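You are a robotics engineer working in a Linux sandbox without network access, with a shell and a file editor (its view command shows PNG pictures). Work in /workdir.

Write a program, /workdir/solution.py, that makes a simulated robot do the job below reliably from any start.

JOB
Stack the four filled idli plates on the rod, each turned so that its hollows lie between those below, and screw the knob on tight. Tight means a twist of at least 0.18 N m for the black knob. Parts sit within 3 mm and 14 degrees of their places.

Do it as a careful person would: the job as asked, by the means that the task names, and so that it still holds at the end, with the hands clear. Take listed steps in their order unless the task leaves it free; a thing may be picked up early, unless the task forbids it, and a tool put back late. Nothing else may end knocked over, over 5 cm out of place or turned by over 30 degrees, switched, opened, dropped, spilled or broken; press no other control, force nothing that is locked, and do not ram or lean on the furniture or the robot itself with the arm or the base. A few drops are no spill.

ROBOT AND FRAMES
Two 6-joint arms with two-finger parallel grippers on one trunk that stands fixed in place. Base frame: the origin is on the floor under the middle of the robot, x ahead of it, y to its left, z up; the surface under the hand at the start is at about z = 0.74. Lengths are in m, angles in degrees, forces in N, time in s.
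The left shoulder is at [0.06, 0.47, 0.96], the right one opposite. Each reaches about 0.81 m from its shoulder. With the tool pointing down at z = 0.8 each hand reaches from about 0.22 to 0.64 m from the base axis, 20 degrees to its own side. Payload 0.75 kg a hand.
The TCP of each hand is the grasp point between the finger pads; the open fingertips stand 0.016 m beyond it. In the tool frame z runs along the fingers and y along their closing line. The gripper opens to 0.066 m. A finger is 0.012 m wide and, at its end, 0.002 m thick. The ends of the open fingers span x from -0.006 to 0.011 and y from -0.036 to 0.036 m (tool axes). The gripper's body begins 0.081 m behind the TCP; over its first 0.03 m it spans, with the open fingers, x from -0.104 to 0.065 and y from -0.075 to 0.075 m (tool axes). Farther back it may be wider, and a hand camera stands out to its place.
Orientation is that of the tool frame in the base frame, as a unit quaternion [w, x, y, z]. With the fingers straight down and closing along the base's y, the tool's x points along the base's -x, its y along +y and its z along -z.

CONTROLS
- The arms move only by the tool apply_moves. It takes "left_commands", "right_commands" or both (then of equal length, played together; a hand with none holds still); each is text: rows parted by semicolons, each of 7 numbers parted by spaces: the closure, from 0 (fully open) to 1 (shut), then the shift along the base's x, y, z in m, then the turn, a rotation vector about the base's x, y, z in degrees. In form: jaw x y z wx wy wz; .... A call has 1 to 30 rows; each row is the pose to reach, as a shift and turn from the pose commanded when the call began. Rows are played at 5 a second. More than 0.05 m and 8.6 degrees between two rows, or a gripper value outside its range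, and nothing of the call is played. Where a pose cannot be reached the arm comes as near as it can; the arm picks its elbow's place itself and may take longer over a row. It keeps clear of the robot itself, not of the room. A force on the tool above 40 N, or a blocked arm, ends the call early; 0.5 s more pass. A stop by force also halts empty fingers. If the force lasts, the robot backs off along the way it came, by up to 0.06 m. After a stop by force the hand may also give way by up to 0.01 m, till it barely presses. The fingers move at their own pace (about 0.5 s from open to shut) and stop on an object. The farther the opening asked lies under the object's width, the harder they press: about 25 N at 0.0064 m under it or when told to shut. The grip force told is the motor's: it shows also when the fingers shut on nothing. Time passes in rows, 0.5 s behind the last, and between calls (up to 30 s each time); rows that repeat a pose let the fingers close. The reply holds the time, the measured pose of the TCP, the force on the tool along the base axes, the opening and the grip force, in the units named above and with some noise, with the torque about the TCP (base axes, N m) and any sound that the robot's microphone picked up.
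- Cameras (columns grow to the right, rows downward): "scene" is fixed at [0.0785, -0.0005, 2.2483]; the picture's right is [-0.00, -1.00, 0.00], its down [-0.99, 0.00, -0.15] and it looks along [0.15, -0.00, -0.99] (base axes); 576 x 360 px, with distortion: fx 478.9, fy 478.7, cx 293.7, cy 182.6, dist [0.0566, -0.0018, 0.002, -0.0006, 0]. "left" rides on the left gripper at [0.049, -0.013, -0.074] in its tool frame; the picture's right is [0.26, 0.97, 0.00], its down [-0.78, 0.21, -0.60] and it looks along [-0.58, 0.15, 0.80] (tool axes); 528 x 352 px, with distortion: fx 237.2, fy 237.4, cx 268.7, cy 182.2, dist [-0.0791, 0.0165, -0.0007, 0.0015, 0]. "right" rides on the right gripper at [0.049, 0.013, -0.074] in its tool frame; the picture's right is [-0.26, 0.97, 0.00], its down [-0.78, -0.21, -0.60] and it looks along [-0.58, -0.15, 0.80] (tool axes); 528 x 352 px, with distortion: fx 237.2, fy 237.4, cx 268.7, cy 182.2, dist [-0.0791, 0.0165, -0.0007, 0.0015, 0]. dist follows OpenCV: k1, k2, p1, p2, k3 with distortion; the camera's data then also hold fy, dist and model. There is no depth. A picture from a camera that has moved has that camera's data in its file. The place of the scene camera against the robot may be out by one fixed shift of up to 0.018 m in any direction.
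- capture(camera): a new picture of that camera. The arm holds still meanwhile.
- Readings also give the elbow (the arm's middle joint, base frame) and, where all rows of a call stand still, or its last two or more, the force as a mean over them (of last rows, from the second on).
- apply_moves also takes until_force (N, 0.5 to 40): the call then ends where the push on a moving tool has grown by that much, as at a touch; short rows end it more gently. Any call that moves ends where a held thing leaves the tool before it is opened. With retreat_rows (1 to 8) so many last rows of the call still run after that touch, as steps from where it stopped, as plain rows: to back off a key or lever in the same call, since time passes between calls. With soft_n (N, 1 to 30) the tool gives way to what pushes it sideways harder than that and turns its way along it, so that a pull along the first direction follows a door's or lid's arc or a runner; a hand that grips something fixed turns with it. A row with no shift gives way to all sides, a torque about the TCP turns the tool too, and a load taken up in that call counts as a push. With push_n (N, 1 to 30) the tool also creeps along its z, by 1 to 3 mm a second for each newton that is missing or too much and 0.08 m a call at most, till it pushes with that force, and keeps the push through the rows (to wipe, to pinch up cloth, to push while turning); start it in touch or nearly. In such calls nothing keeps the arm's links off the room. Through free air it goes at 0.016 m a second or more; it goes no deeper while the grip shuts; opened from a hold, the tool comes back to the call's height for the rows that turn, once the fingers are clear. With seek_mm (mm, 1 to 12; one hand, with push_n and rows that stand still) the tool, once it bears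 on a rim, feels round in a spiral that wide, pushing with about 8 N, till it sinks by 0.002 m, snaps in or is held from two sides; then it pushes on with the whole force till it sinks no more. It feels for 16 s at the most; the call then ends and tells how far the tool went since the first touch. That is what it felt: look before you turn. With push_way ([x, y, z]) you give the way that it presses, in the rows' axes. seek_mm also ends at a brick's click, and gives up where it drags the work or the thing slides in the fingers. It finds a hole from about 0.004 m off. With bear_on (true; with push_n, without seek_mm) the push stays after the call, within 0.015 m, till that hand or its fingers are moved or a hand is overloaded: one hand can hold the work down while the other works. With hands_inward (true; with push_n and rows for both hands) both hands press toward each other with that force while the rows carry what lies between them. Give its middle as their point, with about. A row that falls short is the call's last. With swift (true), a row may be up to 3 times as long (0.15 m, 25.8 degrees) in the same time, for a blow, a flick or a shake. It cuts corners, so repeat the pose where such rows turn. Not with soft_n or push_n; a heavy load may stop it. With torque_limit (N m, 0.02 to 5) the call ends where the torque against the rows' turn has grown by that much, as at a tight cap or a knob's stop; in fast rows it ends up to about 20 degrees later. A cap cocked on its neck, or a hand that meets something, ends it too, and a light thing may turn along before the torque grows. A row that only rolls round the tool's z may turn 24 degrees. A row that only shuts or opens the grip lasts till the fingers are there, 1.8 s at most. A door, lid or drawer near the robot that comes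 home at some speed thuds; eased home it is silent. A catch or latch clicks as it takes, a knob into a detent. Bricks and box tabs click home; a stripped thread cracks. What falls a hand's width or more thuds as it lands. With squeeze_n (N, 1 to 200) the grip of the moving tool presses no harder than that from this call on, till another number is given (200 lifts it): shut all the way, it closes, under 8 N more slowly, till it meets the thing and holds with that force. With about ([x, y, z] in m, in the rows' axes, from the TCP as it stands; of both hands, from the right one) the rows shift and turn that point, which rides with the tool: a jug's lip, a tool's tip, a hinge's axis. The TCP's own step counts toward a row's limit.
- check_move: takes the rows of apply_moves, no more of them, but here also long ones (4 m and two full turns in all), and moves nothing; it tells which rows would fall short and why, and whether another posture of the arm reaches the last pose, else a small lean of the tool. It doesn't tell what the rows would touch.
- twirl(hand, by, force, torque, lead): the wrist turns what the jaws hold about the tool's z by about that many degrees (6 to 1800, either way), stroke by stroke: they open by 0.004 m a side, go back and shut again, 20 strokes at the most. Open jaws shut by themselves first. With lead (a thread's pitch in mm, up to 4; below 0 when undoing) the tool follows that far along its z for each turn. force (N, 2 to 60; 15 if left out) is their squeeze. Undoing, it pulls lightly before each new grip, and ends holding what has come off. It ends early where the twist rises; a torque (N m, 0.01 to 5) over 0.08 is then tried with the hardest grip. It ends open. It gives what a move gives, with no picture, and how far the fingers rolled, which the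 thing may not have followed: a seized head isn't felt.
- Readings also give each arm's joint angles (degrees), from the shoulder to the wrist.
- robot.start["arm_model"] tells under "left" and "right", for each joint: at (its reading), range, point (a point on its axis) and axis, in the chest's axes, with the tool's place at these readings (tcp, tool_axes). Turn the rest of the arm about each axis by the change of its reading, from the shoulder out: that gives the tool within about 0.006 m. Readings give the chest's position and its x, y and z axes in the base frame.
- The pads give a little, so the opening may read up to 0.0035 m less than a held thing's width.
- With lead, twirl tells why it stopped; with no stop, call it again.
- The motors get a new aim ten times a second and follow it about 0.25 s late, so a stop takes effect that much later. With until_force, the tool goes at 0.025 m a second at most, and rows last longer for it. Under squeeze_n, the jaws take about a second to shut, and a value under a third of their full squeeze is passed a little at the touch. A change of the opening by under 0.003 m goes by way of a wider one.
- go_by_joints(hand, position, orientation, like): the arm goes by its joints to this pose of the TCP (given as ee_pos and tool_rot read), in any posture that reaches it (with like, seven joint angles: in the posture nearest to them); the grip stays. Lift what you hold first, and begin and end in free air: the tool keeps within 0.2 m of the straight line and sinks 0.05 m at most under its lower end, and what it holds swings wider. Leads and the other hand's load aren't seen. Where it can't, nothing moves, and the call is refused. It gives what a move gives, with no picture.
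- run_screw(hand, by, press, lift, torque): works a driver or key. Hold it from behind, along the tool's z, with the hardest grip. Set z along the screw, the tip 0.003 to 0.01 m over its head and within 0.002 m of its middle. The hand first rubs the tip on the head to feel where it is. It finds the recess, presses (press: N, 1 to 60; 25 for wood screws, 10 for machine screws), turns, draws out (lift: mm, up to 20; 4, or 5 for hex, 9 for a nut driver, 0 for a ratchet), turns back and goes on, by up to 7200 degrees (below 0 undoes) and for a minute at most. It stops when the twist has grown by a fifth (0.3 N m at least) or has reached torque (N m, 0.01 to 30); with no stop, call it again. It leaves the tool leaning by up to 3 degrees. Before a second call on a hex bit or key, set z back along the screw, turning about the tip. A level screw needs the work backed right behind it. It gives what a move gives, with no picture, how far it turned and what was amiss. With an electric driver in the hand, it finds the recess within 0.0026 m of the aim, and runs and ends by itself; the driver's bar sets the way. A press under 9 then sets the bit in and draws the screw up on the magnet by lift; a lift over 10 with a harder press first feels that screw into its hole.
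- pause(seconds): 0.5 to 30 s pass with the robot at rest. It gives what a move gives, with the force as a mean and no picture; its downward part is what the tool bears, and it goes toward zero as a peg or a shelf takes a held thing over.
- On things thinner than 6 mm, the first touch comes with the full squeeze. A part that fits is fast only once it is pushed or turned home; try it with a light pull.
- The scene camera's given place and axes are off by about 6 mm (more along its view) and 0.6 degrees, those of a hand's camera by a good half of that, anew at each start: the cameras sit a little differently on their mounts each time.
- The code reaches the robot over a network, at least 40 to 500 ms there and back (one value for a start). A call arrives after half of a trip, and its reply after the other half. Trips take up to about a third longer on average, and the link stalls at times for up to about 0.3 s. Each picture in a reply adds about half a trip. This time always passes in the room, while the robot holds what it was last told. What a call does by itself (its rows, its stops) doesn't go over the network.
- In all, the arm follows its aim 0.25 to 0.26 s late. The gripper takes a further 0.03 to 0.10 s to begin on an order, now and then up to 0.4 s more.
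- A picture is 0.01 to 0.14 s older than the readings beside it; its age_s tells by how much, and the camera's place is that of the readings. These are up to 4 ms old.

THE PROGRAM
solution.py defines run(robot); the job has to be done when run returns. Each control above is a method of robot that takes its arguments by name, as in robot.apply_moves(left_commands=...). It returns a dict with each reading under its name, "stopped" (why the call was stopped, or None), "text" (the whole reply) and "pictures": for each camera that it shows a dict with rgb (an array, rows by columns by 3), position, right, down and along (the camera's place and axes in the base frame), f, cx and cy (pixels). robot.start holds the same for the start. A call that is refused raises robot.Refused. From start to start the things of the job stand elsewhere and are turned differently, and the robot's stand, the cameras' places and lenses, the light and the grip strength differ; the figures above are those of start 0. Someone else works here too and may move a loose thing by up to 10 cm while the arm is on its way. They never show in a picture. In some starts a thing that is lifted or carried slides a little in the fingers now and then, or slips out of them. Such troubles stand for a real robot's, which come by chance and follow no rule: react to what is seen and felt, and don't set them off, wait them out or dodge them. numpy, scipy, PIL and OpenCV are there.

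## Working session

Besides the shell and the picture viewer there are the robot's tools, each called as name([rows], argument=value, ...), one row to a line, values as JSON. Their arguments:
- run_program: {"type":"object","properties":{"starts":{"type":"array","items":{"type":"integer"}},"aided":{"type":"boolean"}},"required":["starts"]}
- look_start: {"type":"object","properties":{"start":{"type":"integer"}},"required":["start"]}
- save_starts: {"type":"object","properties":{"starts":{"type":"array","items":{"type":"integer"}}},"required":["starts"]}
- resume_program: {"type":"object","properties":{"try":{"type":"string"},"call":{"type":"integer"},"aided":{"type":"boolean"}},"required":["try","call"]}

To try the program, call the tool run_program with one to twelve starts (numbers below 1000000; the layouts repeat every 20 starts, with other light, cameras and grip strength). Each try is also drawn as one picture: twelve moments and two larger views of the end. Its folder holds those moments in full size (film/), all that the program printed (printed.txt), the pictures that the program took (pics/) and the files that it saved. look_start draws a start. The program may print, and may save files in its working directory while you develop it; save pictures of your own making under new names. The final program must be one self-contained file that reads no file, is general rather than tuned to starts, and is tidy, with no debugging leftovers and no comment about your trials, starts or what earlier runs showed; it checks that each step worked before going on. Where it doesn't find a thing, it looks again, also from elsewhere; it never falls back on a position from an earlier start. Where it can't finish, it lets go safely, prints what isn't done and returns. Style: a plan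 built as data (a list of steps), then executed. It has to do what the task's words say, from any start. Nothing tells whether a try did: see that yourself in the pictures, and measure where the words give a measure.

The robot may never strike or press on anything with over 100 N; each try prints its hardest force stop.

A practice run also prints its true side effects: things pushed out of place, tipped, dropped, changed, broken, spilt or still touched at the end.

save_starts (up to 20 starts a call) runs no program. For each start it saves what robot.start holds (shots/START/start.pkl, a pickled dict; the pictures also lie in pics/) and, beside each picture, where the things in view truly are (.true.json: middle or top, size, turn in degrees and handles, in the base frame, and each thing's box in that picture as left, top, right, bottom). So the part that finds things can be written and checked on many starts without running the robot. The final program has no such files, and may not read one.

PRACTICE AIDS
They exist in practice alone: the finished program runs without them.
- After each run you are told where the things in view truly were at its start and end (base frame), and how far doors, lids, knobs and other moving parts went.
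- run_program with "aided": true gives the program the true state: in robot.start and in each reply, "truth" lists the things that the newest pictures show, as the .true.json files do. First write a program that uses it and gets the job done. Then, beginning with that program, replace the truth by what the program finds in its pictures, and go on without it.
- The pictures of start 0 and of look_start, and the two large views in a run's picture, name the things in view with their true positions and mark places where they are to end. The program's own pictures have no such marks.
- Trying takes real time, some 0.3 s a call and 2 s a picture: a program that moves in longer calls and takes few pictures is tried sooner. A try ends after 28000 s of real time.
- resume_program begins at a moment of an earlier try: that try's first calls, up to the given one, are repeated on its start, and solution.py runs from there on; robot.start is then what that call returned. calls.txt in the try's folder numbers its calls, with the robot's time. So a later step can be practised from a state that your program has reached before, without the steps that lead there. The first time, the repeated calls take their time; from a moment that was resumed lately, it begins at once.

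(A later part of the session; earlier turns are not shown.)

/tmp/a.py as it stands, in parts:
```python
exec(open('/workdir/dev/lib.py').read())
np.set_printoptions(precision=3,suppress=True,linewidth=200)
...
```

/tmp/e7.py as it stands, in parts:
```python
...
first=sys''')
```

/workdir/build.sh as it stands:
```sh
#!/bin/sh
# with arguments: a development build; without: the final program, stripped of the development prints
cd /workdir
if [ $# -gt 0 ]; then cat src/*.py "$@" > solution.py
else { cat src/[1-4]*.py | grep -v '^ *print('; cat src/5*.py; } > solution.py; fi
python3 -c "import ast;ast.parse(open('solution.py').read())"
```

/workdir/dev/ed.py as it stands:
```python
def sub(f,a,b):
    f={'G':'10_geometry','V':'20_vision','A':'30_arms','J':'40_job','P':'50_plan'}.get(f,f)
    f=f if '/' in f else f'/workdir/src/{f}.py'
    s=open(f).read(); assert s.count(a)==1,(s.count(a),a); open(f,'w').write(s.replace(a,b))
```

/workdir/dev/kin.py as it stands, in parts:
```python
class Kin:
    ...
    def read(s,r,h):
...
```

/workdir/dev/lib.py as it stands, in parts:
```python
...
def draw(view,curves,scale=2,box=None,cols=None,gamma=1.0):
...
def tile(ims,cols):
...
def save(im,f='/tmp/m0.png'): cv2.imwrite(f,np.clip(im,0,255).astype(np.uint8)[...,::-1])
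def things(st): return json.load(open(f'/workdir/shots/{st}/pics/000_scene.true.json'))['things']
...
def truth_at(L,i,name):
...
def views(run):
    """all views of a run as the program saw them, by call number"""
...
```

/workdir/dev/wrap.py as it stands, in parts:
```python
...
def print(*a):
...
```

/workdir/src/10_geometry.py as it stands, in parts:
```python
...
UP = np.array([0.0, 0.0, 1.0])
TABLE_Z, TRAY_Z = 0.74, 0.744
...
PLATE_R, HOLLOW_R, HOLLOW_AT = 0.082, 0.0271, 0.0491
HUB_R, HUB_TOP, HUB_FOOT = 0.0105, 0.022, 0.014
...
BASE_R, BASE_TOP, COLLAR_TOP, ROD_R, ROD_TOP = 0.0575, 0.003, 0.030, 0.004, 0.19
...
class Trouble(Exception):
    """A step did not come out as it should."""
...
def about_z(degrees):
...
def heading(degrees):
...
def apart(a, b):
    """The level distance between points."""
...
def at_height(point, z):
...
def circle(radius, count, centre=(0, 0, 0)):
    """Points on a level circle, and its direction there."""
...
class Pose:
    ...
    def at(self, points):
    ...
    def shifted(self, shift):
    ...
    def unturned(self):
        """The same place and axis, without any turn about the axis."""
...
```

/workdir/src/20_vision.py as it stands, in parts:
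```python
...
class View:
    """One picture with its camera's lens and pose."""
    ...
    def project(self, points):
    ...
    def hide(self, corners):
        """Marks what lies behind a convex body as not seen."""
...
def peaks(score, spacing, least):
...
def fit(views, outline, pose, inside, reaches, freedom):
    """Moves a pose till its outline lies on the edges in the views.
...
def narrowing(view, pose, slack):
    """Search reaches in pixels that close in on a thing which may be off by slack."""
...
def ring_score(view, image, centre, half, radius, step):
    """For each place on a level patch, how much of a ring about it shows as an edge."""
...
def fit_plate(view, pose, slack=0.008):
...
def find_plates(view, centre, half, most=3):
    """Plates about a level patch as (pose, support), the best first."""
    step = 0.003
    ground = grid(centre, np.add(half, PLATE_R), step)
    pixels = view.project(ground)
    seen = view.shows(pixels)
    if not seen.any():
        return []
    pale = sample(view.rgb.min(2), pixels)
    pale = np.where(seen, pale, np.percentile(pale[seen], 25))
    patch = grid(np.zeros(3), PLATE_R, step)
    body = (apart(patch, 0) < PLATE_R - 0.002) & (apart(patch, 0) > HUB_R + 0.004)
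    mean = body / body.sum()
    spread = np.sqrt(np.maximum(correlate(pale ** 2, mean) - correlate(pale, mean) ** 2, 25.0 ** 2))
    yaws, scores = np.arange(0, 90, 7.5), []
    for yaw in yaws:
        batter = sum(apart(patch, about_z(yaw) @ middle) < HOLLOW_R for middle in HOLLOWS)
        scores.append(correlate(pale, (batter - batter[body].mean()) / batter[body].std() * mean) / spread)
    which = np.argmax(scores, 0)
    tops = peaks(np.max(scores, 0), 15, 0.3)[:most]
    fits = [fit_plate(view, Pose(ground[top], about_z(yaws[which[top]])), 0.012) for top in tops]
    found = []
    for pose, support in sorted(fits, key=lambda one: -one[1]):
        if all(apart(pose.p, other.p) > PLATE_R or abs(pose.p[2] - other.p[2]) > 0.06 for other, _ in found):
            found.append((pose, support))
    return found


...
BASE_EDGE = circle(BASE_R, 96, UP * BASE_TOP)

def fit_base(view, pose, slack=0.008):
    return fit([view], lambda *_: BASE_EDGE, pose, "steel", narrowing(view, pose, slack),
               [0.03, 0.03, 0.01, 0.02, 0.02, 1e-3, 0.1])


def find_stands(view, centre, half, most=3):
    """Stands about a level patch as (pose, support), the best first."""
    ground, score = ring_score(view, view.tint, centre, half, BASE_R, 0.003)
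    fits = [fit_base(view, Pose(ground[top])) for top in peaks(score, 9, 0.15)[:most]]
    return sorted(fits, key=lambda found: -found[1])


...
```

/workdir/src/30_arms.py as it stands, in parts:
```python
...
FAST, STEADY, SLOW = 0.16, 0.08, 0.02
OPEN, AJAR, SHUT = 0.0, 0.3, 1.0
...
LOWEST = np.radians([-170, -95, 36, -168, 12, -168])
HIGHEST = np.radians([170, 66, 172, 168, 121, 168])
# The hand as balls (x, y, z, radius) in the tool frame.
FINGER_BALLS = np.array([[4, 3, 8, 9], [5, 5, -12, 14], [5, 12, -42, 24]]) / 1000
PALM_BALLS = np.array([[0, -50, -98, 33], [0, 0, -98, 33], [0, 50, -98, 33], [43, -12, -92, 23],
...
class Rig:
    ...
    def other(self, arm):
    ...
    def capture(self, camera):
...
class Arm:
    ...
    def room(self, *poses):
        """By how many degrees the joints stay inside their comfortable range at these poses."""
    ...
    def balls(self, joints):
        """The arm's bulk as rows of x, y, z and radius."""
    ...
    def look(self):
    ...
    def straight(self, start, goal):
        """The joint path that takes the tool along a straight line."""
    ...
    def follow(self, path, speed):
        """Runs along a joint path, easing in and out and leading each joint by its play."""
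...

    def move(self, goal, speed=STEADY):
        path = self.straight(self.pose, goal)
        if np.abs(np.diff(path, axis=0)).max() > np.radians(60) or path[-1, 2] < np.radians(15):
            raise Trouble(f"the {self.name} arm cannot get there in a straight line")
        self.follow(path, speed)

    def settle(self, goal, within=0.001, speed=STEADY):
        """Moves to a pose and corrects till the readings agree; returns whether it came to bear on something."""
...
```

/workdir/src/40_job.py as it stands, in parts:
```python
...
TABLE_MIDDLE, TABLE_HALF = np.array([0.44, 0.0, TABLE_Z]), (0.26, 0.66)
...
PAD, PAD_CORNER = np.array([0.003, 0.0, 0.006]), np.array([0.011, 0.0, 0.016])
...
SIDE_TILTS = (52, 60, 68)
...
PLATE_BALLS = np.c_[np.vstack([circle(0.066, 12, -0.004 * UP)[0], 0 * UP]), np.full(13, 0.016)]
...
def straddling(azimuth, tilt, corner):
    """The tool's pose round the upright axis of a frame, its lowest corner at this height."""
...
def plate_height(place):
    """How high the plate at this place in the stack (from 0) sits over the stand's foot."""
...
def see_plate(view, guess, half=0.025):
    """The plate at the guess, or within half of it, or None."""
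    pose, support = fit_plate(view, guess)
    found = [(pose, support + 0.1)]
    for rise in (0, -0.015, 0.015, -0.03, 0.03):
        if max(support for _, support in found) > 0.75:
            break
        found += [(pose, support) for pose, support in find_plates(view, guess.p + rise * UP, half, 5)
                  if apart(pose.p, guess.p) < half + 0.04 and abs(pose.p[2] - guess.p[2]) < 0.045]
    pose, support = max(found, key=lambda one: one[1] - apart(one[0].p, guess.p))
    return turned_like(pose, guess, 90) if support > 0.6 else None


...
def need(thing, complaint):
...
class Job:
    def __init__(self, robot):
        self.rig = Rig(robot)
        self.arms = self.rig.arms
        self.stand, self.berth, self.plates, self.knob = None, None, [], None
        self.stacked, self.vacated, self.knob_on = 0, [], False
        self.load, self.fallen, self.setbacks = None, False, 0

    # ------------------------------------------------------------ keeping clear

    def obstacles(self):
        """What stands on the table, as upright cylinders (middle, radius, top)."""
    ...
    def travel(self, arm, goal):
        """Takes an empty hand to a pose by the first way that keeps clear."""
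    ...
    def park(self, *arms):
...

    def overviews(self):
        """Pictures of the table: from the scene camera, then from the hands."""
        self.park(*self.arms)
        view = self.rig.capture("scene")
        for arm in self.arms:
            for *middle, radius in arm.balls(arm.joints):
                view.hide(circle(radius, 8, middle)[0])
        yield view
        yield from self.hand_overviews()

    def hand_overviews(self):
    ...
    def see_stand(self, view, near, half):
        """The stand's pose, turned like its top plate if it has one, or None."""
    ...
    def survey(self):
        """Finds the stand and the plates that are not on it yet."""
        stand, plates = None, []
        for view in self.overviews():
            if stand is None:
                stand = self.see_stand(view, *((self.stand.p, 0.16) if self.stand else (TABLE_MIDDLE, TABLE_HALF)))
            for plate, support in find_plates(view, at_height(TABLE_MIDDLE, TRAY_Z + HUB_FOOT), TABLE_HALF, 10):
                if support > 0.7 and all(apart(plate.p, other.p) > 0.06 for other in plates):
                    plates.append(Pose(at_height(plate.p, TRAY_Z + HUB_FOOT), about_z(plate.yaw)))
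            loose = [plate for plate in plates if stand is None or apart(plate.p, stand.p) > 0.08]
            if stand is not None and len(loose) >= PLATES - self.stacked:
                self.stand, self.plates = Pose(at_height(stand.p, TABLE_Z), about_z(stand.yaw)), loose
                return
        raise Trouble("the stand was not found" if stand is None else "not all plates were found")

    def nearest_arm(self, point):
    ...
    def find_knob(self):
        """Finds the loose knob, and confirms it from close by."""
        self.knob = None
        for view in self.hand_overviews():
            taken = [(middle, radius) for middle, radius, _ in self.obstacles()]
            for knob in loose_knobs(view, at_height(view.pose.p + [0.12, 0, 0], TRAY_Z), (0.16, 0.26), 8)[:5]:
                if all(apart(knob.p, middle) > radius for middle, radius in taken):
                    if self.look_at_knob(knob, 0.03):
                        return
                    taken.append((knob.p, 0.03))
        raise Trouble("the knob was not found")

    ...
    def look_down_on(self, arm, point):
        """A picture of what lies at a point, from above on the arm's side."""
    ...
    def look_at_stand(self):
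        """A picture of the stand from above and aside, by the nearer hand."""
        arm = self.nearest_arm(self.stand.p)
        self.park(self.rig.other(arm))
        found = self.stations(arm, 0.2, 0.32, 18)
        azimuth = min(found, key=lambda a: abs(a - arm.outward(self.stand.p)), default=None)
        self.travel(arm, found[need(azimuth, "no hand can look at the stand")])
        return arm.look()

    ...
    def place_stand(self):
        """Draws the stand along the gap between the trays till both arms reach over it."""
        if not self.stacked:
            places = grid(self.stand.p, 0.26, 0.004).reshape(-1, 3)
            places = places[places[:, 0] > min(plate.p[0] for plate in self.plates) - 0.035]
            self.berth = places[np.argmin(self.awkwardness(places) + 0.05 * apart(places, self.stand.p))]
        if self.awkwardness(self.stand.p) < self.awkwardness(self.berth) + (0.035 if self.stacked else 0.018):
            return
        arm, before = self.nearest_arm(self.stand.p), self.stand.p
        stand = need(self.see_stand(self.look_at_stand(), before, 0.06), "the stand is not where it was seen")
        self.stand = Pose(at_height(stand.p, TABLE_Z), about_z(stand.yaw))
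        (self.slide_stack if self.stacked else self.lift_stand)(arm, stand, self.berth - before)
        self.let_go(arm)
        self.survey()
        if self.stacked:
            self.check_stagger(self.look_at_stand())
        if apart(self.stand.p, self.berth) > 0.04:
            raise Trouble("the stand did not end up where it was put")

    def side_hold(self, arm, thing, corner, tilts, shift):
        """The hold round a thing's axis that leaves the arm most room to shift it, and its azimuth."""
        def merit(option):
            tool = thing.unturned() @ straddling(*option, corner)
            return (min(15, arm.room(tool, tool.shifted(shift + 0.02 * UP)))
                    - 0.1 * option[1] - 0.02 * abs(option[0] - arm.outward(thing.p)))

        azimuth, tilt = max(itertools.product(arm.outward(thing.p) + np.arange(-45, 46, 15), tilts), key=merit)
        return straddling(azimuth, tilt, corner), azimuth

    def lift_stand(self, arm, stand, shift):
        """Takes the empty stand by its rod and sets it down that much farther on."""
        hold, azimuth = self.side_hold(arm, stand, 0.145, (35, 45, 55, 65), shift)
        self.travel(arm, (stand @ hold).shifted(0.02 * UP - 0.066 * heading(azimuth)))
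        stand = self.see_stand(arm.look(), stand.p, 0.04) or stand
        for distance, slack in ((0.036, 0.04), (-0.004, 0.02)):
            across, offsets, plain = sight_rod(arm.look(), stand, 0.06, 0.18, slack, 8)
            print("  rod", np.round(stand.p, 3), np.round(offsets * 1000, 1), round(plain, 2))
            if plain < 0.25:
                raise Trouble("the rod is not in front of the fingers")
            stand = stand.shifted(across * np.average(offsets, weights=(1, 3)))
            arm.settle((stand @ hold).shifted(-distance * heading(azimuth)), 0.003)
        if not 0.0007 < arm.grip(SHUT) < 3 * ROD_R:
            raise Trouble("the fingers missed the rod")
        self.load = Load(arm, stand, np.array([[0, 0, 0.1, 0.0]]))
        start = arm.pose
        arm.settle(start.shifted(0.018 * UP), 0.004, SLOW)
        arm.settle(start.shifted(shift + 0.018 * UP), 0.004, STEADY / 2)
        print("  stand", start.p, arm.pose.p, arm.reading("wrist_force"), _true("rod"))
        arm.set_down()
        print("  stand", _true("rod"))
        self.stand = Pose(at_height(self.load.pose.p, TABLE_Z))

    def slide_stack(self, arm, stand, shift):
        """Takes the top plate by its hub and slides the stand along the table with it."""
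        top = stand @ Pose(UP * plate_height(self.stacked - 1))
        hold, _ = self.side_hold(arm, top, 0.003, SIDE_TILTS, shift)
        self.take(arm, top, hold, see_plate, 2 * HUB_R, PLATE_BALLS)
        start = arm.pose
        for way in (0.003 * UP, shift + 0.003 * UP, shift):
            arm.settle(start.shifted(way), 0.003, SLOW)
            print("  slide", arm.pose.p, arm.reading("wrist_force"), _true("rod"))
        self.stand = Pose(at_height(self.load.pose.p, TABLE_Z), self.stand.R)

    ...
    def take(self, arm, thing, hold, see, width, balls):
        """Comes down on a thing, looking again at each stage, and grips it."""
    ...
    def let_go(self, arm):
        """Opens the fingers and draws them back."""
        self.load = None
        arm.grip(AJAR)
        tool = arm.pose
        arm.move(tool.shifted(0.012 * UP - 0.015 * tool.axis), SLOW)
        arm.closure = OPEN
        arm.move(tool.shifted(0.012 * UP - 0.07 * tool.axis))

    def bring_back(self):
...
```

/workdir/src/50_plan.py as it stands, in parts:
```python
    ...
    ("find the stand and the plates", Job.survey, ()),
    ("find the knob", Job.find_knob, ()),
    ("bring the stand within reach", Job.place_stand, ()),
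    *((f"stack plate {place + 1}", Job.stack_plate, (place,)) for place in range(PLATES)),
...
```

View /tmp/m0.png

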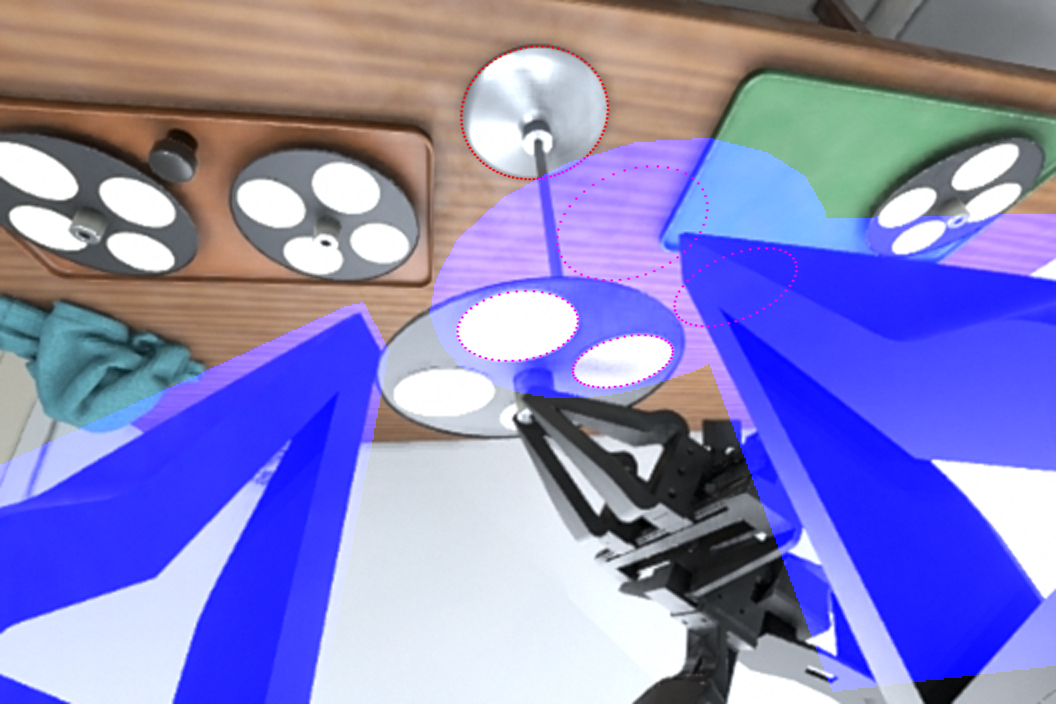

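```bash
cd /workdir; cat > /tmp/e.py <<'E'
exec(open('/workdir/dev/ed.py').read())
sub('V','''    found = []
    for pose, support in sorted(fits, key=lambda one: -one[1]):
        if all(apart(pose.p, other.p) > PLATE_R or abs(pose.p[2] - other.p[2]) > 0.06 for other, _ in found):
            found.append((pose, support))
    return found
''','''    return sorted(fits, key=lambda found: -found[1])
''')
sub('J','''    pose, support = fit_plate(view, guess)
    found = [(pose, support + 0.1)]
''','''    pose, support = fit_plate(view, guess)
    if support < 0.65:
        pose, support = max((pose, support), fit_plate(view, guess, 0.02), key=lambda one: one[1])
    found = [(pose, support + 0.1)]
''')
sub('J','''    pose, support = max(found, key=lambda one: one[1] - apart(one[0].p, guess.p))
''','''    # Half of the outline also fits one hollow farther on, so the nearer of two fits is preferred.
    pose, support = max(found, key=lambda one: one[1] - 2 * apart(one[0].p, guess.p))
''')
sub('J','if support > 0.7 and all(apart(plate.p, other.p) > 0.06 for other in plates):','if support > 0.7 and all(apart(plate.p, other.p) > 1.5 * PLATE_R for other in plates):')
E
python3 /tmp/e.py; python3 /tmp/a.py | tail -12
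```

```text
59 plate [ 0.374 -0.07   0.979] (array([ 0.364, -0.075,  0.976]), np.float64(3.5298380617874674))
59 [ 0.368 -0.051  0.747] (0.034, 0.188, 0.01, 4) (array([-0.279,  0.96 ,  0.   ]), array([-0.   , -0.001]), np.float32(0.48691532))
ROD [-0.3 -1.2] 0.49
  local [  5.7  23.2 -38.3] [ 2.2 -2.2] 74.3
call 61: wanted capture
0.008 [ 0.364 -0.075  0.976] 3.5 0.6979166666666666
0.012 [ 0.364 -0.075  0.976] 3.5 0.6927083333333334
0.016 [ 0.364 -0.075  0.976] 3.5 0.6979166666666666
0.02 [ 0.364 -0.075  0.976] 3.5 0.6875
0 [(array([ 0.303, -0.041,  0.972]), np.float64(3.6), 16, np.float64(0.71)), (array([ 0.331, -0.135,  0.975]), np.float64(3.7), 16, np.float64(0.64)), (array([ 0.364, -0.086,  0.977]), np.float64(3.6), 3, np.float64(0.4)), (array([ 0.515, -0.122,  0.961]), np.float64(15.6), 54, np.float64(0.21)), (array([0.482, 0.066, 0.972]), np.float64(4.3), 77, np.float64(0.17))]
-0.015 [(array([ 0.303, -0.041,  0.972]), np.float64(3.6), 16, np.float64(0.71)), (array([ 0.331, -0.135,  0.975]), np.float64(3.7), 16, np.float64(0.63)), (array([ 0.364, -0.085,  0.977]), np.float64(3.6), 4, np.float64(0.4)), (array([ 0.244, -0.108,  0.981]), np.float64(10.4), 11, np.float64(0.22)), (array([ 0.286, -0.193,  0.967]), np.float64(10.1), 40, np.float64(0.18))]
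0.015 [(array([ 0.303, -0.041,  0.972]), np.float64(3.6), 15, np.float64(0.72)), (array([ 0.331, -0.135,  0.975]), np.float64(3.7), 16, np.float64(0.65)), (array([ 0.32 , -0.097,  1.   ]), np.float64(6.0), 6, np.float64(0.34)), (array([ 0.283, -0.089,  0.999]), np.float64(5.1), 54, np.float64(0.27)), (array([ 0.474, -0.125,  0.983]), np.float64(9.3), 57, np.float64(0.16))]
```

```bash
cd /workdir; python3 - <<'E'
exec(open('/workdir/dev/ed.py').read())
sub('J','> 1.5 * PLATE_R for other in plates','> PLATE_R for other in plates')
E
cat > /tmp/a.py <<'E'
exec(open('/workdir/dev/lib.py').read())
np.set_printoptions(precision=3,suppress=True,linewidth=200)
L,V,job=views('030_start26')
ims=[]
for i in (16,18,23,37,38,40,45,47,48,51,62,64,65,68,110):
    v=V[i]; t=truth_at(L,i,'rod')[0]
    f=find_stands(v,at_height(t['centre'],TABLE_Z),0.04)
    p,s=f[0]
    q,s2=fit([v],lambda *_:BASE_EDGE,p,'steel',narrowing(v,p,0.012),[0.03,0.03,0.01,0.15,0.15,1e-3,0.1])
    print(i,v.camera,t['centre'],t['tilt'],'|',p.at(0.095*UP),round(p.tilt,1),round(s,2),'|',q.at(0.095*UP),round(q.tilt,1),round(s2,2))
    if i in (40,45,47,51,62,110): ims.append(draw(v,[v.project(p.at(BASE_EDGE[0])),v.project(q.at(BASE_EDGE[0])),v.project(q.at(np.linspace(0,.19,20)[:,None]*UP))],1,cols=[(255,0,0),(0,0,255),(0,0,255)]))
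save(tile(ims,2))
E
python3 /tmp/a.py
```

```text
16 left [0.466, 0.105, 0.835] 0 | [0.47  0.097 0.847] 1.4 0.99 | [0.47  0.098 0.847] 2.0 0.99
18 left [0.514, 0.061, 0.835] 0 | [0.509 0.053 0.844] 2.9 0.98 | [0.509 0.054 0.844] 3.4 0.99
23 left [0.514, 0.061, 0.835] 0 | [0.508 0.05  0.843] 0.8 0.71 | [0.513 0.055 0.84 ] 4.0 0.76
37 scene [0.4, 0.055, 0.842] 7 | [0.408 0.047 0.844] 0.8 0.97 | [0.41  0.054 0.844] 5.0 0.99
38 scene [0.4, 0.055, 0.842] 7 | [0.408 0.047 0.844] 0.8 0.98 | [0.41  0.053 0.844] 4.6 1.0
40 left [0.4, 0.055, 0.842] 7 | [0.402 0.032 0.845] 0.6 0.5 | [0.401 0.05  0.855] 10.3 0.93
45 left [0.4, 0.055, 0.842] 7 | [0.398 0.029 0.84 ] 0.8 0.51 | [0.395 0.047 0.851] 11.1 0.97
47 left [0.4, 0.055, 0.842] 7 | [0.405 0.012 0.831] 0.5 0.53 | [0.396 0.045 0.846] 10.7 0.89
48 left [0.4, 0.055, 0.842] 7 | [0.406 0.011 0.83 ] 0.5 0.53 | [0.395 0.046 0.847] 10.8 0.89
51 left [0.4, 0.055, 0.842] 7 | [0.397 0.018 0.842] 0.3 0.38 | [0.406 0.041 0.845] 10.2 0.57
62 left [0.397, 0.056, 0.842] 7 | [0.403 0.038 0.848] 0.6 0.52 | [0.403 0.053 0.853] 10.0 0.96
64 left [0.397, 0.056, 0.842] 7 | [0.404 0.026 0.843] 0.2 0.69 | [0.402 0.056 0.849] 9.5 0.85
65 left [0.397, 0.056, 0.842] 7 | [0.404 0.027 0.843] 0.3 0.69 | [0.402 0.056 0.849] 9.6 0.83
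68 left [0.397, 0.056, 0.842] 7 | [0.403 0.025 0.839] 0.4 0.52 | [0.409 0.042 0.843] 6.9 0.63
110 left [0.397, 0.056, 0.842] 7 | [0.394 0.03  0.838] 0.6 0.49 | [0.391 0.049 0.851] 11.1 0.99
```

```bash
cd /workdir; cat > /tmp/e.py <<'E'
exec(open('/workdir/dev/ed.py').read())
sub('V','''def fit_base(view, pose, slack=0.008):
    return fit([view], lambda *_: BASE_EDGE, pose, "steel", narrowing(view, pose, slack),
               [0.03, 0.03, 0.01, 0.02, 0.02, 1e-3, 0.1])
''','''def fit_base(view, pose, slack=0.008, sway=0.02):
    return fit([view], lambda *_: BASE_EDGE, pose, "steel", narrowing(view, pose, slack),
               [0.03, 0.03, 0.01, sway, sway, 1e-3, 0.1])
''')
sub('V','''    """Stands about a level patch as (pose, support), the best first."""
    ground, score = ring_score(view, view.tint, centre, half, BASE_R, 0.003)
    fits = [fit_base(view, Pose(ground[top])) for top in peaks(score, 9, 0.15)[:most]]
    return sorted(fits, key=lambda found: -found[1])
''','''    """Stands about a level patch as (pose, support), the best first; one may lean on a tray's rim."""
    ground, score = ring_score(view, view.tint, centre, half, BASE_R, 0.003)
    fits = [fit_base(view, Pose(ground[top])) for top in peaks(score, 9, 0.15)[:most]]
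    askew = [fit_base(view, pose, 0.012, 0.15) for pose, support in fits if 0.35 < support < 0.75]
    fits += [(pose, support - 0.15) for pose, support in askew if pose.tilt < 15]
    return sorted(fits, key=lambda found: -found[1])
''')
# arms
sub('A','''    def move(self, goal, speed=STEADY):
        path = self.straight(self.pose, goal)
        if np.abs(np.diff(path, axis=0)).max() > np.radians(60) or path[-1, 2] < np.radians(15):
            raise Trouble(f"the {self.name} arm cannot get there in a straight line")
        self.follow(path, speed)
''','''    def move(self, goal, speed=STEADY, partly=False):
        """Goes to a pose in a straight line or, with partly, as far toward it as the arm can."""
        path = self.straight(self.pose, goal)
        blocked = (np.abs(np.diff(path, axis=0)).max(1) > np.radians(60)) | (path[1:, 2] < min(STRETCHED, path[0, 2]))
        if blocked.any():
            if not partly:
                raise Trouble(f"the {self.name} arm cannot get there in a straight line")
            path = path[:blocked.argmax() + 1]
        if len(path) > 1:
            self.follow(path, speed)
''')
sub('A','''HIGHEST = np.radians([170, 66, 172, 168, 121, 168])
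''','''HIGHEST = np.radians([170, 66, 172, 168, 121, 168])
STRETCHED = np.radians(15)
''')
sub('J','''        arm.move(tool.shifted(0.012 * UP - 0.015 * tool.axis), SLOW)
        arm.closure = OPEN
        arm.move(tool.shifted(0.012 * UP - 0.07 * tool.axis))
''','''        arm.move(tool.shifted(0.012 * UP - 0.015 * tool.axis), SLOW, partly=True)
        arm.closure = OPEN
        arm.move(tool.shifted(0.012 * UP - 0.07 * tool.axis), partly=True)
''')
sub('J','''        self.load, self.fallen, self.setbacks = None, False, 0
''','''        self.load, self.fallen, self.setbacks = None, False, 0
        self.scene_shift = np.zeros(3)
''')
sub('J','''    def overviews(self):
        """Pictures of the table: from the scene camera, then from the hands."""
        self.park(*self.arms)
        view = self.rig.capture("scene")
        for arm in self.arms:
            for *middle, radius in arm.balls(arm.joints):
                view.hide(circle(radius, 8, middle)[0])
        yield view
        yield from self.hand_overviews()
''','''    def align_scene(self):
        """Finds by how much the scene camera is off, from each hand's close look at a plate."""
        shifts = []
        for arm in self.arms:
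            plate = sorted(self.plates, key=lambda one: apart(one.p, arm.shoulder))[self.setbacks // 2 % 2]
            seen = need(see_plate(self.look_down_on(arm, plate.p), plate, 0.05), "a plate is not where it was seen")
            shifts.append(at_height(seen.p - plate.p, 0))
            self.park(arm)
        if apart(*shifts) > 0.035:
            raise Trouble("the hands disagree on where the plates are")
        self.scene_shift += np.mean(shifts, 0)
        print("  scene", np.round(shifts, 3))
        self.survey()

    def look_from_above(self):
        view = self.rig.capture("scene")
        view.pose = view.pose.shifted(self.scene_shift)
        for arm in self.arms:
            for *middle, radius in arm.balls(arm.joints):
                view.hide(circle(radius, 8, middle)[0])
        return view

    def overviews(self):
        """Pictures of the table: from the scene camera, then from the hands."""
        self.park(*self.arms)
        yield self.look_from_above()
        yield from self.hand_overviews()
''')
sub('J','''                if all(apart(knob.p, middle) > radius for middle, radius in taken):''','''                if all(apart(knob.p, middle) > radius for middle, radius in taken):''')
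sub('J','''            taken = [(middle, radius) for middle, radius, _ in self.obstacles()]''','''            taken = [(middle, 0.7 * radius) for middle, radius, _ in self.obstacles()]''')
sub('J','''        arm, before = self.nearest_arm(self.stand.p), self.stand.p
        stand = need(self.see_stand(self.look_at_stand(), before, 0.06), "the stand is not where it was seen")
        self.stand = Pose(at_height(stand.p, TABLE_Z), about_z(stand.yaw))
        (self.slide_stack if self.stacked else self.lift_stand)(arm, stand, self.berth - before)
''','''        arm = self.nearest_arm(self.stand.p)
        stand = need(self.see_stand(self.look_at_stand(), self.stand.p, 0.06), "the stand is not where it was seen")
        self.stand = Pose(at_height(stand.p, TABLE_Z), about_z(stand.yaw))
        (self.slide_stack if self.stacked else self.lift_stand)(arm, stand)
''')
sub('J','''    def side_hold(self, arm, thing, corner, tilts, shift):
        """The hold round a thing's axis that leaves the arm most room to shift it, and its azimuth."""
        def merit(option):
            tool = thing.unturned() @ straddling(*option, corner)
            return (min(15, arm.room(tool, tool.shifted(shift + 0.02 * UP)))
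''','''    def to_berth(self, point):
        return at_height(self.berth - point, 0)

    def side_hold(self, arm, thing, corner, tilts):
        """The hold round the stand's axis that leaves the arm most room on the way to the berth, and its azimuth."""
        def merit(option):
            tool = thing.unturned() @ straddling(*option, corner)
            return (min(15, arm.room(tool, tool.shifted(self.to_berth(thing.p) + 0.02 * UP)))
''')
sub('J','''    def lift_stand(self, arm, stand, shift):
        """Takes the empty stand by its rod and sets it down that much farther on."""
        hold, azimuth = self.side_hold(arm, stand, 0.145, (35, 45, 55, 65), shift)
        self.travel(arm, (stand @ hold).shifted(0.02 * UP - 0.066 * heading(azimuth)))
        stand = self.see_stand(arm.look(), stand.p, 0.04) or stand
''','''    def lift_stand(self, arm, stand):
        """Takes the empty stand by its rod and sets it down at the berth."""
        hold, azimuth = self.side_hold(arm, stand, 0.145, (35, 45, 55, 65))
        self.travel(arm, (stand.unturned() @ hold).shifted(0.02 * UP - 0.066 * heading(azimuth)))
        stand = (self.see_stand(arm.look(), stand.p, 0.04) or stand).unturned()
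        if apart(stand.p, self.stand.p) > 0.04:
            raise Trouble("the stand has been moved")
''')
sub('J','''        arm.settle(start.shifted(shift + 0.018 * UP), 0.004, STEADY / 2)
''','''        arm.settle(start.shifted(self.to_berth(start.at(PAD)) + 0.018 * UP), 0.004, STEADY / 2)
''')
sub('J','''    def slide_stack(self, arm, stand, shift):
        """Takes the top plate by its hub and slides the stand along the table with it."""
        top = stand @ Pose(UP * plate_height(self.stacked - 1))
        hold, _ = self.side_hold(arm, top, 0.003, SIDE_TILTS, shift)
        self.take(arm, top, hold, see_plate, 2 * HUB_R, PLATE_BALLS)
        start = arm.pose
''','''    def slide_stack(self, arm, stand):
        """Takes the top plate by its hub and slides the stand with it along the table to the berth."""
        top = stand @ Pose(UP * plate_height(self.stacked - 1))
        hold, _ = self.side_hold(arm, top, 0.003, SIDE_TILTS)
        self.take(arm, top, hold, see_plate, 2 * HUB_R, PLATE_BALLS)
        start, shift = arm.pose, self.to_berth(arm.pose.at(PAD))
''')
sub('P','''    ("find the knob", Job.find_knob, ()),
''','''    ("check the scene camera", Job.align_scene, ()),
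    ("find the knob", Job.find_knob, ()),
''')
E
python3 /tmp/e.py; ./build.sh dev/wrap.py
```

```text
(no output)
```

```bash
cd /workdir; python3 - <<'E'
exec(open('/workdir/dev/ed.py').read())
sub('J','''        if apart(stand.p, self.stand.p) > 0.04:
            raise Trouble("the stand has been moved")
''','''        before, self.stand = self.stand, Pose(at_height(stand.p, TABLE_Z))
        if apart(stand.p, before.p) > 0.04:
            raise Trouble("the stand has been moved")
''')
E
./build.sh dev/wrap.py; cat > /tmp/a.py <<'E'
exec(open('/workdir/dev/lib.py').read())
np.set_printoptions(precision=3,suppress=True,linewidth=200)
for st in range(20):
    s=start(st); v=View(s['pictures']['scene']); T=things(st)
    r=[t for t in T if 'rod' in t['name']][0]['centre']
    f=find_stands(v,TABLE_MIDDLE,TABLE_HALF)
    print(st,r,[(p.p,round(p.tilt),round(x,2)) for p,x in f[:2]])
E
python3 /tmp/a.py
```

```text
0 [0.425, 0.05, 0.835] [(array([0.433, 0.044, 0.742]), 0, np.float64(1.0)), (array([ 0.595, -0.569,  0.74 ]), 0, np.float64(0.3))]
1 [0.456, 0.093, 0.835] [(array([0.457, 0.083, 0.74 ]), 0, np.float64(0.99)), (array([0.287, 0.273, 0.741]), 0, np.float64(0.34))]
2 [0.475, 0.062, 0.835] [(array([0.473, 0.057, 0.756]), 0, np.float64(1.0)), (array([ 0.444, -0.141,  0.742]), 0, np.float64(0.24))]
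3 [0.499, 0.069, 0.835] [(array([0.503, 0.088, 0.748]), 0, np.float64(1.0)), (array([ 0.499, -0.285,  0.741]), 0, np.float64(0.28))]
4 [0.519, 0.038, 0.835] [(array([0.519, 0.047, 0.743]), 0, np.float64(1.0)), (array([ 0.41 , -0.339,  0.742]), 0, np.float64(0.28))]
5 [0.423, 0.001, 0.835] [(array([ 0.435, -0.002,  0.75 ]), 0, np.float64(1.0)), (array([0.386, 0.473, 0.739]), 0, np.float64(0.35))]
6 [0.466, 0.105, 0.835] [(array([0.477, 0.103, 0.746]), 0, np.float64(1.0)), (array([0.451, 0.571, 0.741]), 0, np.float64(0.39))]
7 [0.529, 0.1, 0.835] [(array([0.529, 0.103, 0.757]), 0, np.float64(1.0)), (array([ 0.677, -0.547,  0.739]), 0, np.float64(0.4))]
8 [0.529, -0.027, 0.835] [(array([ 0.548, -0.025,  0.738]), 0, np.float64(1.0)), (array([ 0.692, -0.615,  0.739]), 0, np.float64(0.28))]
9 [0.469, -0.026, 0.835] [(array([ 0.48 , -0.019,  0.759]), 0, np.float64(1.0)), (array([0.426, 0.479, 0.738]), 0, np.float64(0.32))]
10 [0.45, 0.048, 0.835] [(array([0.433, 0.056, 0.751]), 0, np.float64(1.0)), (array([ 0.677, -0.578,  0.74 ]), 0, np.float64(0.35))]
11 [0.419, -0.005, 0.835] [(array([0.429, 0.002, 0.742]), 0, np.float64(1.0)), (array([ 0.453, -0.396,  0.741]), 0, np.float64(0.25))]
12 [0.532, 0.031, 0.835] [(array([0.537, 0.004, 0.742]), 0, np.float64(1.0)), (array([ 0.741, -0.509,  0.74 ]), 0, np.float64(0.29))]
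13 [0.479, 0.154, 0.835] [(array([0.481, 0.158, 0.742]), 0, np.float64(0.99)), (array([ 0.386, -0.057,  0.738]), 0, np.float64(0.4))]
14 [0.473, -0.064, 0.835] [(array([ 0.477, -0.086,  0.75 ]), 0, np.float64(1.0)), (array([0.389, 0.388, 0.739]), 0, np.float64(0.28))]
15 [0.415, 0.021, 0.835] [(array([0.426, 0.036, 0.748]), 0, np.float64(1.0)), (array([0.567, 0.589, 0.738]), 0, np.float64(0.36))]
16 [0.442, 0.089, 0.835] [(array([0.443, 0.107, 0.746]), 0, np.float64(1.0)), (array([0.409, 0.254, 0.74 ]), 0, np.float64(0.39))]
17 [0.489, 0.025, 0.835] [(array([0.487, 0.026, 0.748]), 0, np.float64(1.0)), (array([0.597, 0.603, 0.738]), 0, np.float64(0.45))]
18 [0.388, 0.064, 0.835] [(array([0.397, 0.053, 0.739]), 0, np.float64(0.99)), (array([ 0.666, -0.564,  0.739]), 0, np.float64(0.26))]
19 [0.484, 0.105, 0.835] [(array([0.471, 0.097, 0.744]), 0, np.float64(1.0)), (array([ 0.467, -0.29 ,  0.74 ]), 0, np.float64(0.27))]
```

run_program(starts=[26,30,34,35,36,37,38,39,42,45,46,50], aided=true)

```text
start 26: the program ran to its end; ended at 849 s after 545 calls; force stops 0; side effects: none; picture: runs/031_start26/film.png
truly, at the start (base frame, m): idli stand rod middle [0.466, 0.105, 0.835], turned -84.0 degrees; idli plate middle [0.39, 0.529, 0.762], turned 95.0 degrees; idli plate middle [0.372, 0.329, 0.762], turned 117.0 degrees; idli plate middle [0.429, -0.098, 0.762], turned 149.0 degrees; idli plate middle [0.416, -0.298, 0.762], turned 107.0 degrees; black knob middle [0.351, -0.193, 0.76], turned 86.0 degrees; long green tray middle [0.381, 0.429, 0.746], turned -95.0 degrees; long brown tray middle [0.422, -0.198, 0.746], turned -94.0 degrees
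truly, at the end (base frame, m): idli stand rod middle [0.352, 0.09, 0.835], turned 121.0 degrees; idli plate middle [0.352, 0.09, 0.824], turned -158.0 degrees; idli plate middle [0.352, 0.09, 0.788], turned -112.0 degrees; idli plate middle [0.352, 0.09, 0.86], turned -22.0 degrees; idli plate middle [0.352, 0.09, 0.896], turned 21.0 degrees; black knob middle [0.352, 0.09, 0.93], turned -56.0 degrees; long green tray middle [0.381, 0.429, 0.746], turned -95.0 degrees; long brown tray middle [0.422, -0.198, 0.746], turned -94.0 degrees
[26] Could not bring the stand within reach: the rod is not in front of the fingers.
[545] Done: the plates are stacked and the knob is tight.

start 30: the program ran to its end; ended at 874 s after 526 calls; force stops 0; side effects: none; picture: runs/031_start30/film.png
truly, at the start (base frame, m): idli stand rod middle [0.45, 0.048, 0.835], turned -83.0 degrees; idli plate middle [0.377, 0.444, 0.762], turned 103.0 degrees; idli plate middle [0.388, 0.244, 0.762], turned 125.0 degrees; idli plate middle [0.46, -0.154, 0.762], turned 140.0 degrees; idli plate middle [0.414, -0.348, 0.762], turned 98.0 degrees; black knob middle [0.367, -0.234, 0.76], turned 77.0 degrees; long brown tray middle [0.437, -0.251, 0.746], turned -103.0 degrees; long green tray middle [0.382, 0.344, 0.746], turned -87.0 degrees
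truly, at the end (base frame, m): idli stand rod middle [0.357, 0.067, 0.835], turned -128.0 degrees; idli plate middle [0.358, 0.067, 0.824], turned 46.0 degrees; idli plate middle [0.357, 0.067, 0.788], turned 94.0 degrees; idli plate middle [0.358, 0.067, 0.86], turned -179.0 degrees; idli plate middle [0.358, 0.067, 0.896], turned 136.0 degrees; black knob middle [0.358, 0.067, 0.93], turned 66.0 degrees; long green tray middle [0.382, 0.344, 0.746], turned -87.0 degrees; long brown tray middle [0.437, -0.251, 0.746], turned -103.0 degrees
[526] Done: the plates are stacked and the knob is tight.

start 34: the program ran to its end; ended at 809 s after 494 calls; force stops 0; side effects: none; picture: runs/031_start34/film.png
truly, at the start (base frame, m): idli stand rod middle [0.473, -0.064, 0.835], turned -64.0 degrees; idli plate middle [0.344, 0.362, 0.762], turned 101.0 degrees; idli plate middle [0.347, 0.162, 0.762], turned 123.0 degrees; idli plate middle [0.359, -0.289, 0.762], turned 145.0 degrees; idli plate middle [0.33, -0.487, 0.762], turned 103.0 degrees; black knob middle [0.274, -0.378, 0.76], turned 82.0 degrees; long brown tray middle [0.345, -0.388, 0.746], turned -98.0 degrees; long green tray middle [0.346, 0.262, 0.746], turned -89.0 degrees
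truly, at the end (base frame, m): idli stand rod middle [0.361, -0.071, 0.835], turned -121.0 degrees; idli plate middle [0.36, -0.07, 0.824], turned -10.0 degrees; idli plate middle [0.361, -0.071, 0.788], turned 126.0 degrees; idli plate middle [0.361, -0.071, 0.86], turned 35.0 degrees; idli plate middle [0.36, -0.071, 0.896], turned 166.0 degrees; black knob middle [0.361, -0.071, 0.93], turned 78.0 degrees; long green tray middle [0.346, 0.262, 0.746], turned -89.0 degrees; long brown tray middle [0.345, -0.388, 0.746], turned -98.0 degrees
[494] Done: the plates are stacked and the knob is tight.

start 35: the program ran to its end; ended at 822 s after 517 calls; force stops 0; side effects: none; picture: runs/031_start35/film.png
truly, at the start (base frame, m): idli stand rod middle [0.415, 0.021, 0.835], turned -95.0 degrees; idli plate middle [0.328, 0.462, 0.762], turned 102.0 degrees; idli plate middle [0.336, 0.262, 0.762], turned 124.0 degrees; idli plate middle [0.391, -0.181, 0.762], turned 152.0 degrees; idli plate middle [0.386, -0.381, 0.762], turned 110.0 degrees; black knob middle [0.317, -0.28, 0.76], turned 89.0 degrees; long brown tray middle [0.389, -0.281, 0.746], turned -91.0 degrees; long green tray middle [0.332, 0.362, 0.746], turned -88.0 degrees
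truly, at the end (base frame, m): idli stand rod middle [0.368, 0.059, 0.835], turned -137.0 degrees; idli plate middle [0.369, 0.058, 0.824], turned -22.0 degrees; idli plate middle [0.368, 0.058, 0.788], turned 113.0 degrees; idli plate middle [0.369, 0.058, 0.86], turned 114.0 degrees; idli plate middle [0.369, 0.058, 0.896], turned 64.0 degrees; black knob middle [0.368, 0.059, 0.93], turned -33.0 degrees; long green tray middle [0.332, 0.362, 0.746], turned -88.0 degrees; long brown tray middle [0.389, -0.281, 0.746], turned -91.0 degrees
[517] Done: the plates are stacked and the knob is tight.

start 36: the program ran to its end; ended at 701 s after 459 calls; force stops 0; side effects: none; picture: runs/031_start36/film.png
truly, at the start (base frame, m): idli stand rod middle [0.442, 0.089, 0.835], turned -98.0 degrees; idli plate middle [0.368, 0.492, 0.762], turned 99.0 degrees; idli plate middle [0.364, 0.292, 0.762], turned 121.0 degrees; idli plate middle [0.394, -0.116, 0.762], turned 173.0 degrees; idli plate middle [0.471, -0.318, 0.762], turned 112.0 degrees; black knob middle [0.36, -0.235, 0.76], turned 110.0 degrees; long brown tray middle [0.428, -0.21, 0.746], turned -70.0 degrees; long green tray middle [0.366, 0.392, 0.746], turned -91.0 degrees
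truly, at the end (base frame, m): idli stand rod middle [0.367, 0.067, 0.835], turned -180.0 degrees; idli plate middle [0.366, 0.066, 0.824], turned -83.0 degrees; idli plate middle [0.366, 0.066, 0.788], turned 52.0 degrees; idli plate middle [0.367, 0.067, 0.86], turned 141.0 degrees; idli plate middle [0.367, 0.067, 0.896], turned 5.0 degrees; black knob middle [0.367, 0.067, 0.93], turned 66.0 degrees; long green tray middle [0.366, 0.392, 0.746], turned -91.0 degrees; long brown tray middle [0.428, -0.21, 0.746], turned -70.0 degrees
[25] Could not bring the stand within reach: the stand has been moved.
[459] Done: the plates are stacked and the knob is tight.

start 37: the program ran to its end; ended at 892 s after 520 calls; force stops 0; side effects: none; picture: runs/031_start37/film.png
truly, at the start (base frame, m): idli stand rod middle [0.489, 0.025, 0.835], turned -86.0 degrees; idli plate middle [0.379, 0.43, 0.762], turned 96.0 degrees; idli plate middle [0.366, 0.23, 0.762], turned 118.0 degrees; idli plate middle [0.415, -0.197, 0.762], turned 163.0 degrees; idli plate middle [0.451, -0.394, 0.762], turned 121.0 degrees; black knob middle [0.362, -0.308, 0.76], turned 100.0 degrees; long brown tray middle [0.433, -0.296, 0.746], turned -80.0 degrees; long green tray middle [0.372, 0.33, 0.746], turned -94.0 degrees
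truly, at the end (base frame, m): idli stand rod middle [0.331, 0.037, 0.835], turned -122.0 degrees; idli plate middle [0.332, 0.036, 0.824], turned -21.0 degrees; idli plate middle [0.332, 0.036, 0.788], turned 24.0 degrees; idli plate middle [0.332, 0.036, 0.86], turned 113.0 degrees; idli plate middle [0.332, 0.036, 0.896], turned 68.0 degrees; black knob middle [0.331, 0.037, 0.93], turned -13.0 degrees; long green tray middle [0.372, 0.33, 0.746], turned -94.0 degrees; long brown tray middle [0.433, -0.296, 0.746], turned -80.0 degrees
[34] Could not bring the stand within reach: the fingers missed the rod.
[520] Done: the plates are stacked and the knob is tight.

start 38: the program ran to its end; ended at 784 s after 465 calls; force stops 0; side effects: none; picture: runs/031_start38/film.png
truly, at the start (base frame, m): idli stand rod middle [0.388, 0.064, 0.835], turned -90.0 degrees; idli plate middle [0.339, 0.472, 0.762], turned 102.0 degrees; idli plate middle [0.346, 0.272, 0.762], turned 124.0 degrees; idli plate middle [0.434, -0.146, 0.762], turned 151.0 degrees; idli plate middle [0.428, -0.346, 0.762], turned 109.0 degrees; black knob middle [0.359, -0.244, 0.76], turned 88.0 degrees; long green tray middle [0.342, 0.372, 0.746], turned -88.0 degrees; long brown tray middle [0.431, -0.246, 0.746], turned -92.0 degrees
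truly, at the end (base frame, m): idli stand rod middle [0.381, 0.062, 0.835], turned 156.0 degrees; idli plate middle [0.38, 0.061, 0.824], turned -39.0 degrees; idli plate middle [0.38, 0.061, 0.788], turned 97.0 degrees; idli plate middle [0.38, 0.062, 0.86], turned 95.0 degrees; idli plate middle [0.38, 0.062, 0.896], turned -40.0 degrees; black knob middle [0.381, 0.062, 0.93], turned -145.0 degrees; long green tray middle [0.342, 0.372, 0.746], turned -88.0 degrees; long brown tray middle [0.431, -0.246, 0.746], turned -92.0 degrees
[274] Could not set the knob on the rod: it is not where it was seen.
[465] Done: the plates are stacked and the knob is tight.

start 39: the program ran to its end; ended at 942 s after 480 calls; force stops 0; side effects: none; picture: runs/031_start39/film.png
truly, at the start (base frame, m): idli stand rod middle [0.484, 0.105, 0.835], turned -64.0 degrees; idli plate middle [0.378, 0.515, 0.762], turned 99.0 degrees; idli plate middle [0.376, 0.315, 0.762], turned 121.0 degrees; idli plate middle [0.47, -0.099, 0.762], turned 154.0 degrees; idli plate middle [0.472, -0.299, 0.762], turned 112.0 degrees; black knob middle [0.399, -0.199, 0.76], turned 91.0 degrees; long brown tray middle [0.471, -0.199, 0.746], turned -89.0 degrees; long green tray middle [0.377, 0.415, 0.746], turned -91.0 degrees
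truly, at the end (base frame, m): idli stand rod middle [0.363, 0.059, 0.835], turned -177.0 degrees; idli plate middle [0.362, 0.059, 0.824], turned -97.0 degrees; idli plate middle [0.362, 0.059, 0.788], turned -52.0 degrees; idli plate middle [0.362, 0.059, 0.86], turned 37.0 degrees; idli plate middle [0.362, 0.059, 0.896], turned -8.0 degrees; black knob middle [0.363, 0.059, 0.93], turned -110.0 degrees; long green tray middle [0.377, 0.415, 0.746], turned -91.0 degrees
[480] Done: the plates are stacked and the knob is tight.

start 42: the program ran to its end; ended at 877 s after 563 calls; force stops 0; side effects: none; picture: runs/031_start42/film.png
truly, at the start (base frame, m): idli stand rod middle [0.475, 0.062, 0.835], turned -92.0 degrees; idli plate middle [0.386, 0.495, 0.762], turned 95.0 degrees; idli plate middle [0.369, 0.295, 0.762], turned 117.0 degrees; idli plate middle [0.421, -0.138, 0.762], turned 144.0 degrees; idli plate middle [0.392, -0.336, 0.762], turned 102.0 degrees; black knob middle [0.335, -0.227, 0.76], turned 81.0 degrees; long brown tray middle [0.407, -0.237, 0.746], turned -99.0 degrees; long green tray middle [0.378, 0.395, 0.746], turned -95.0 degrees
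truly, at the end (base frame, m): idli stand rod middle [0.374, 0.069, 0.835], turned 138.0 degrees; idli plate middle [0.374, 0.068, 0.824], turned 2.0 degrees; idli plate middle [0.374, 0.069, 0.788], turned -133.0 degrees; idli plate middle [0.374, 0.068, 0.86], turned 46.0 degrees; idli plate middle [0.374, 0.068, 0.896], turned 91.0 degrees; black knob middle [0.374, 0.069, 0.93], turned -130.0 degrees; long green tray middle [0.378, 0.395, 0.746], turned -95.0 degrees; long brown tray middle [0.407, -0.237, 0.746], turned -99.0 degrees
[357] Could not set the knob on the rod: it is not where it was seen.
[364] Could not set the knob on the rod: the knob is not where it was seen.
[563] Done: the plates are stacked and the knob is tight.

start 45: the program ran to its end; ended at 839 s after 523 calls; force stops 0; side effects: none; picture: runs/031_start45/film.png
truly, at the start (base frame, m): idli stand rod middle [0.423, 0.001, 0.835], turned -104.0 degrees; idli plate middle [0.33, 0.426, 0.762], turned 103.0 degrees; idli plate middle [0.339, 0.226, 0.762], turned 125.0 degrees; idli plate middle [0.394, -0.23, 0.762], turned 153.0 degrees; idli plate middle [0.394, -0.43, 0.762], turned 111.0 degrees; black knob middle [0.322, -0.33, 0.76], turned 90.0 degrees; long green tray middle [0.334, 0.326, 0.746], turned -87.0 degrees; long brown tray middle [0.394, -0.33, 0.746], turned -90.0 degrees
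truly, at the end (base frame, m): idli stand rod middle [0.336, 0.038, 0.835], turned -154.0 degrees; idli plate middle [0.336, 0.038, 0.824], turned -29.0 degrees; idli plate middle [0.336, 0.037, 0.788], turned 106.0 degrees; idli plate middle [0.336, 0.038, 0.86], turned -164.0 degrees; idli plate middle [0.336, 0.038, 0.896], turned 151.0 degrees; black knob middle [0.336, 0.038, 0.93], turned 108.0 degrees; long green tray middle [0.334, 0.326, 0.746], turned -87.0 degrees; long brown tray middle [0.394, -0.33, 0.746], turned -90.0 degrees
[259] Could not stack plate 4: the right arm was stopped: stopped in row 11 (right hand): the held thing left the tool; the commanded pose i
[523] Done: the plates are stacked and the knob is tight.

start 46: the program ran to its end; ended at 852 s after 495 calls; force stops 0; side effects: none; picture: runs/031_start46/film.png
truly, at the start (base frame, m): idli stand rod middle [0.466, 0.105, 0.835], turned -84.0 degrees; idli plate middle [0.39, 0.529, 0.762], turned 95.0 degrees; idli plate middle [0.372, 0.329, 0.762], turned 117.0 degrees; idli plate middle [0.429, -0.098, 0.762], turned 149.0 degrees; idli plate middle [0.416, -0.298, 0.762], turned 107.0 degrees; black knob middle [0.351, -0.193, 0.76], turned 86.0 degrees; long green tray middle [0.381, 0.429, 0.746], turned -95.0 degrees; long brown tray middle [0.422, -0.198, 0.746], turned -94.0 degrees
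truly, at the end (base frame, m): idli stand rod middle [0.369, 0.093, 0.835], turned -154.0 degrees; idli plate middle [0.369, 0.093, 0.824], turned 12.0 degrees; idli plate middle [0.369, 0.092, 0.788], turned -28.0 degrees; idli plate middle [0.37, 0.093, 0.86], turned 147.0 degrees; idli plate middle [0.37, 0.093, 0.896], turned 101.0 degrees; black knob middle [0.369, 0.093, 0.93], turned 38.0 degrees; long green tray middle [0.381, 0.429, 0.746], turned -95.0 degrees; long brown tray middle [0.422, -0.198, 0.746], turned -94.0 degrees
[495] Done: the plates are stacked and the knob is tight.

start 50: the program ran to its end; ended at 882 s after 555 calls; force stops 0; side effects: none; picture: runs/031_start50/film.png
truly, at the start (base frame, m): idli stand rod middle [0.45, 0.048, 0.835], turned -83.0 degrees; idli plate middle [0.377, 0.444, 0.762], turned 103.0 degrees; idli plate middle [0.388, 0.244, 0.762], turned 125.0 degrees; idli plate middle [0.46, -0.154, 0.762], turned 140.0 degrees; idli plate middle [0.414, -0.348, 0.762], turned 98.0 degrees; black knob middle [0.367, -0.234, 0.76], turned 77.0 degrees; long brown tray middle [0.437, -0.251, 0.746], turned -103.0 degrees; long green tray middle [0.382, 0.344, 0.746], turned -87.0 degrees
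truly, at the end (base frame, m): idli stand rod middle [0.363, 0.057, 0.835], turned -93.0 degrees; idli plate middle [0.363, 0.057, 0.824], turned -13.0 degrees; idli plate middle [0.363, 0.057, 0.788], turned 122.0 degrees; idli plate middle [0.363, 0.057, 0.86], turned -149.0 degrees; idli plate middle [0.363, 0.057, 0.896], turned 166.0 degrees; black knob middle [0.363, 0.057, 0.93], turned -22.0 degrees; long green tray middle [0.382, 0.344, 0.746], turned -87.0 degrees; long brown tray middle [0.437, -0.251, 0.746], turned -103.0 degrees
[132] Could not stack plate 2: the left arm was stopped: stopped in row 11 (left hand): the held thing left the tool; the commanded pose is 
[155] Could not stack plate 2: it slipped out of the fingers.
[555] Done: the plates are stacked and the knob is tight.
```

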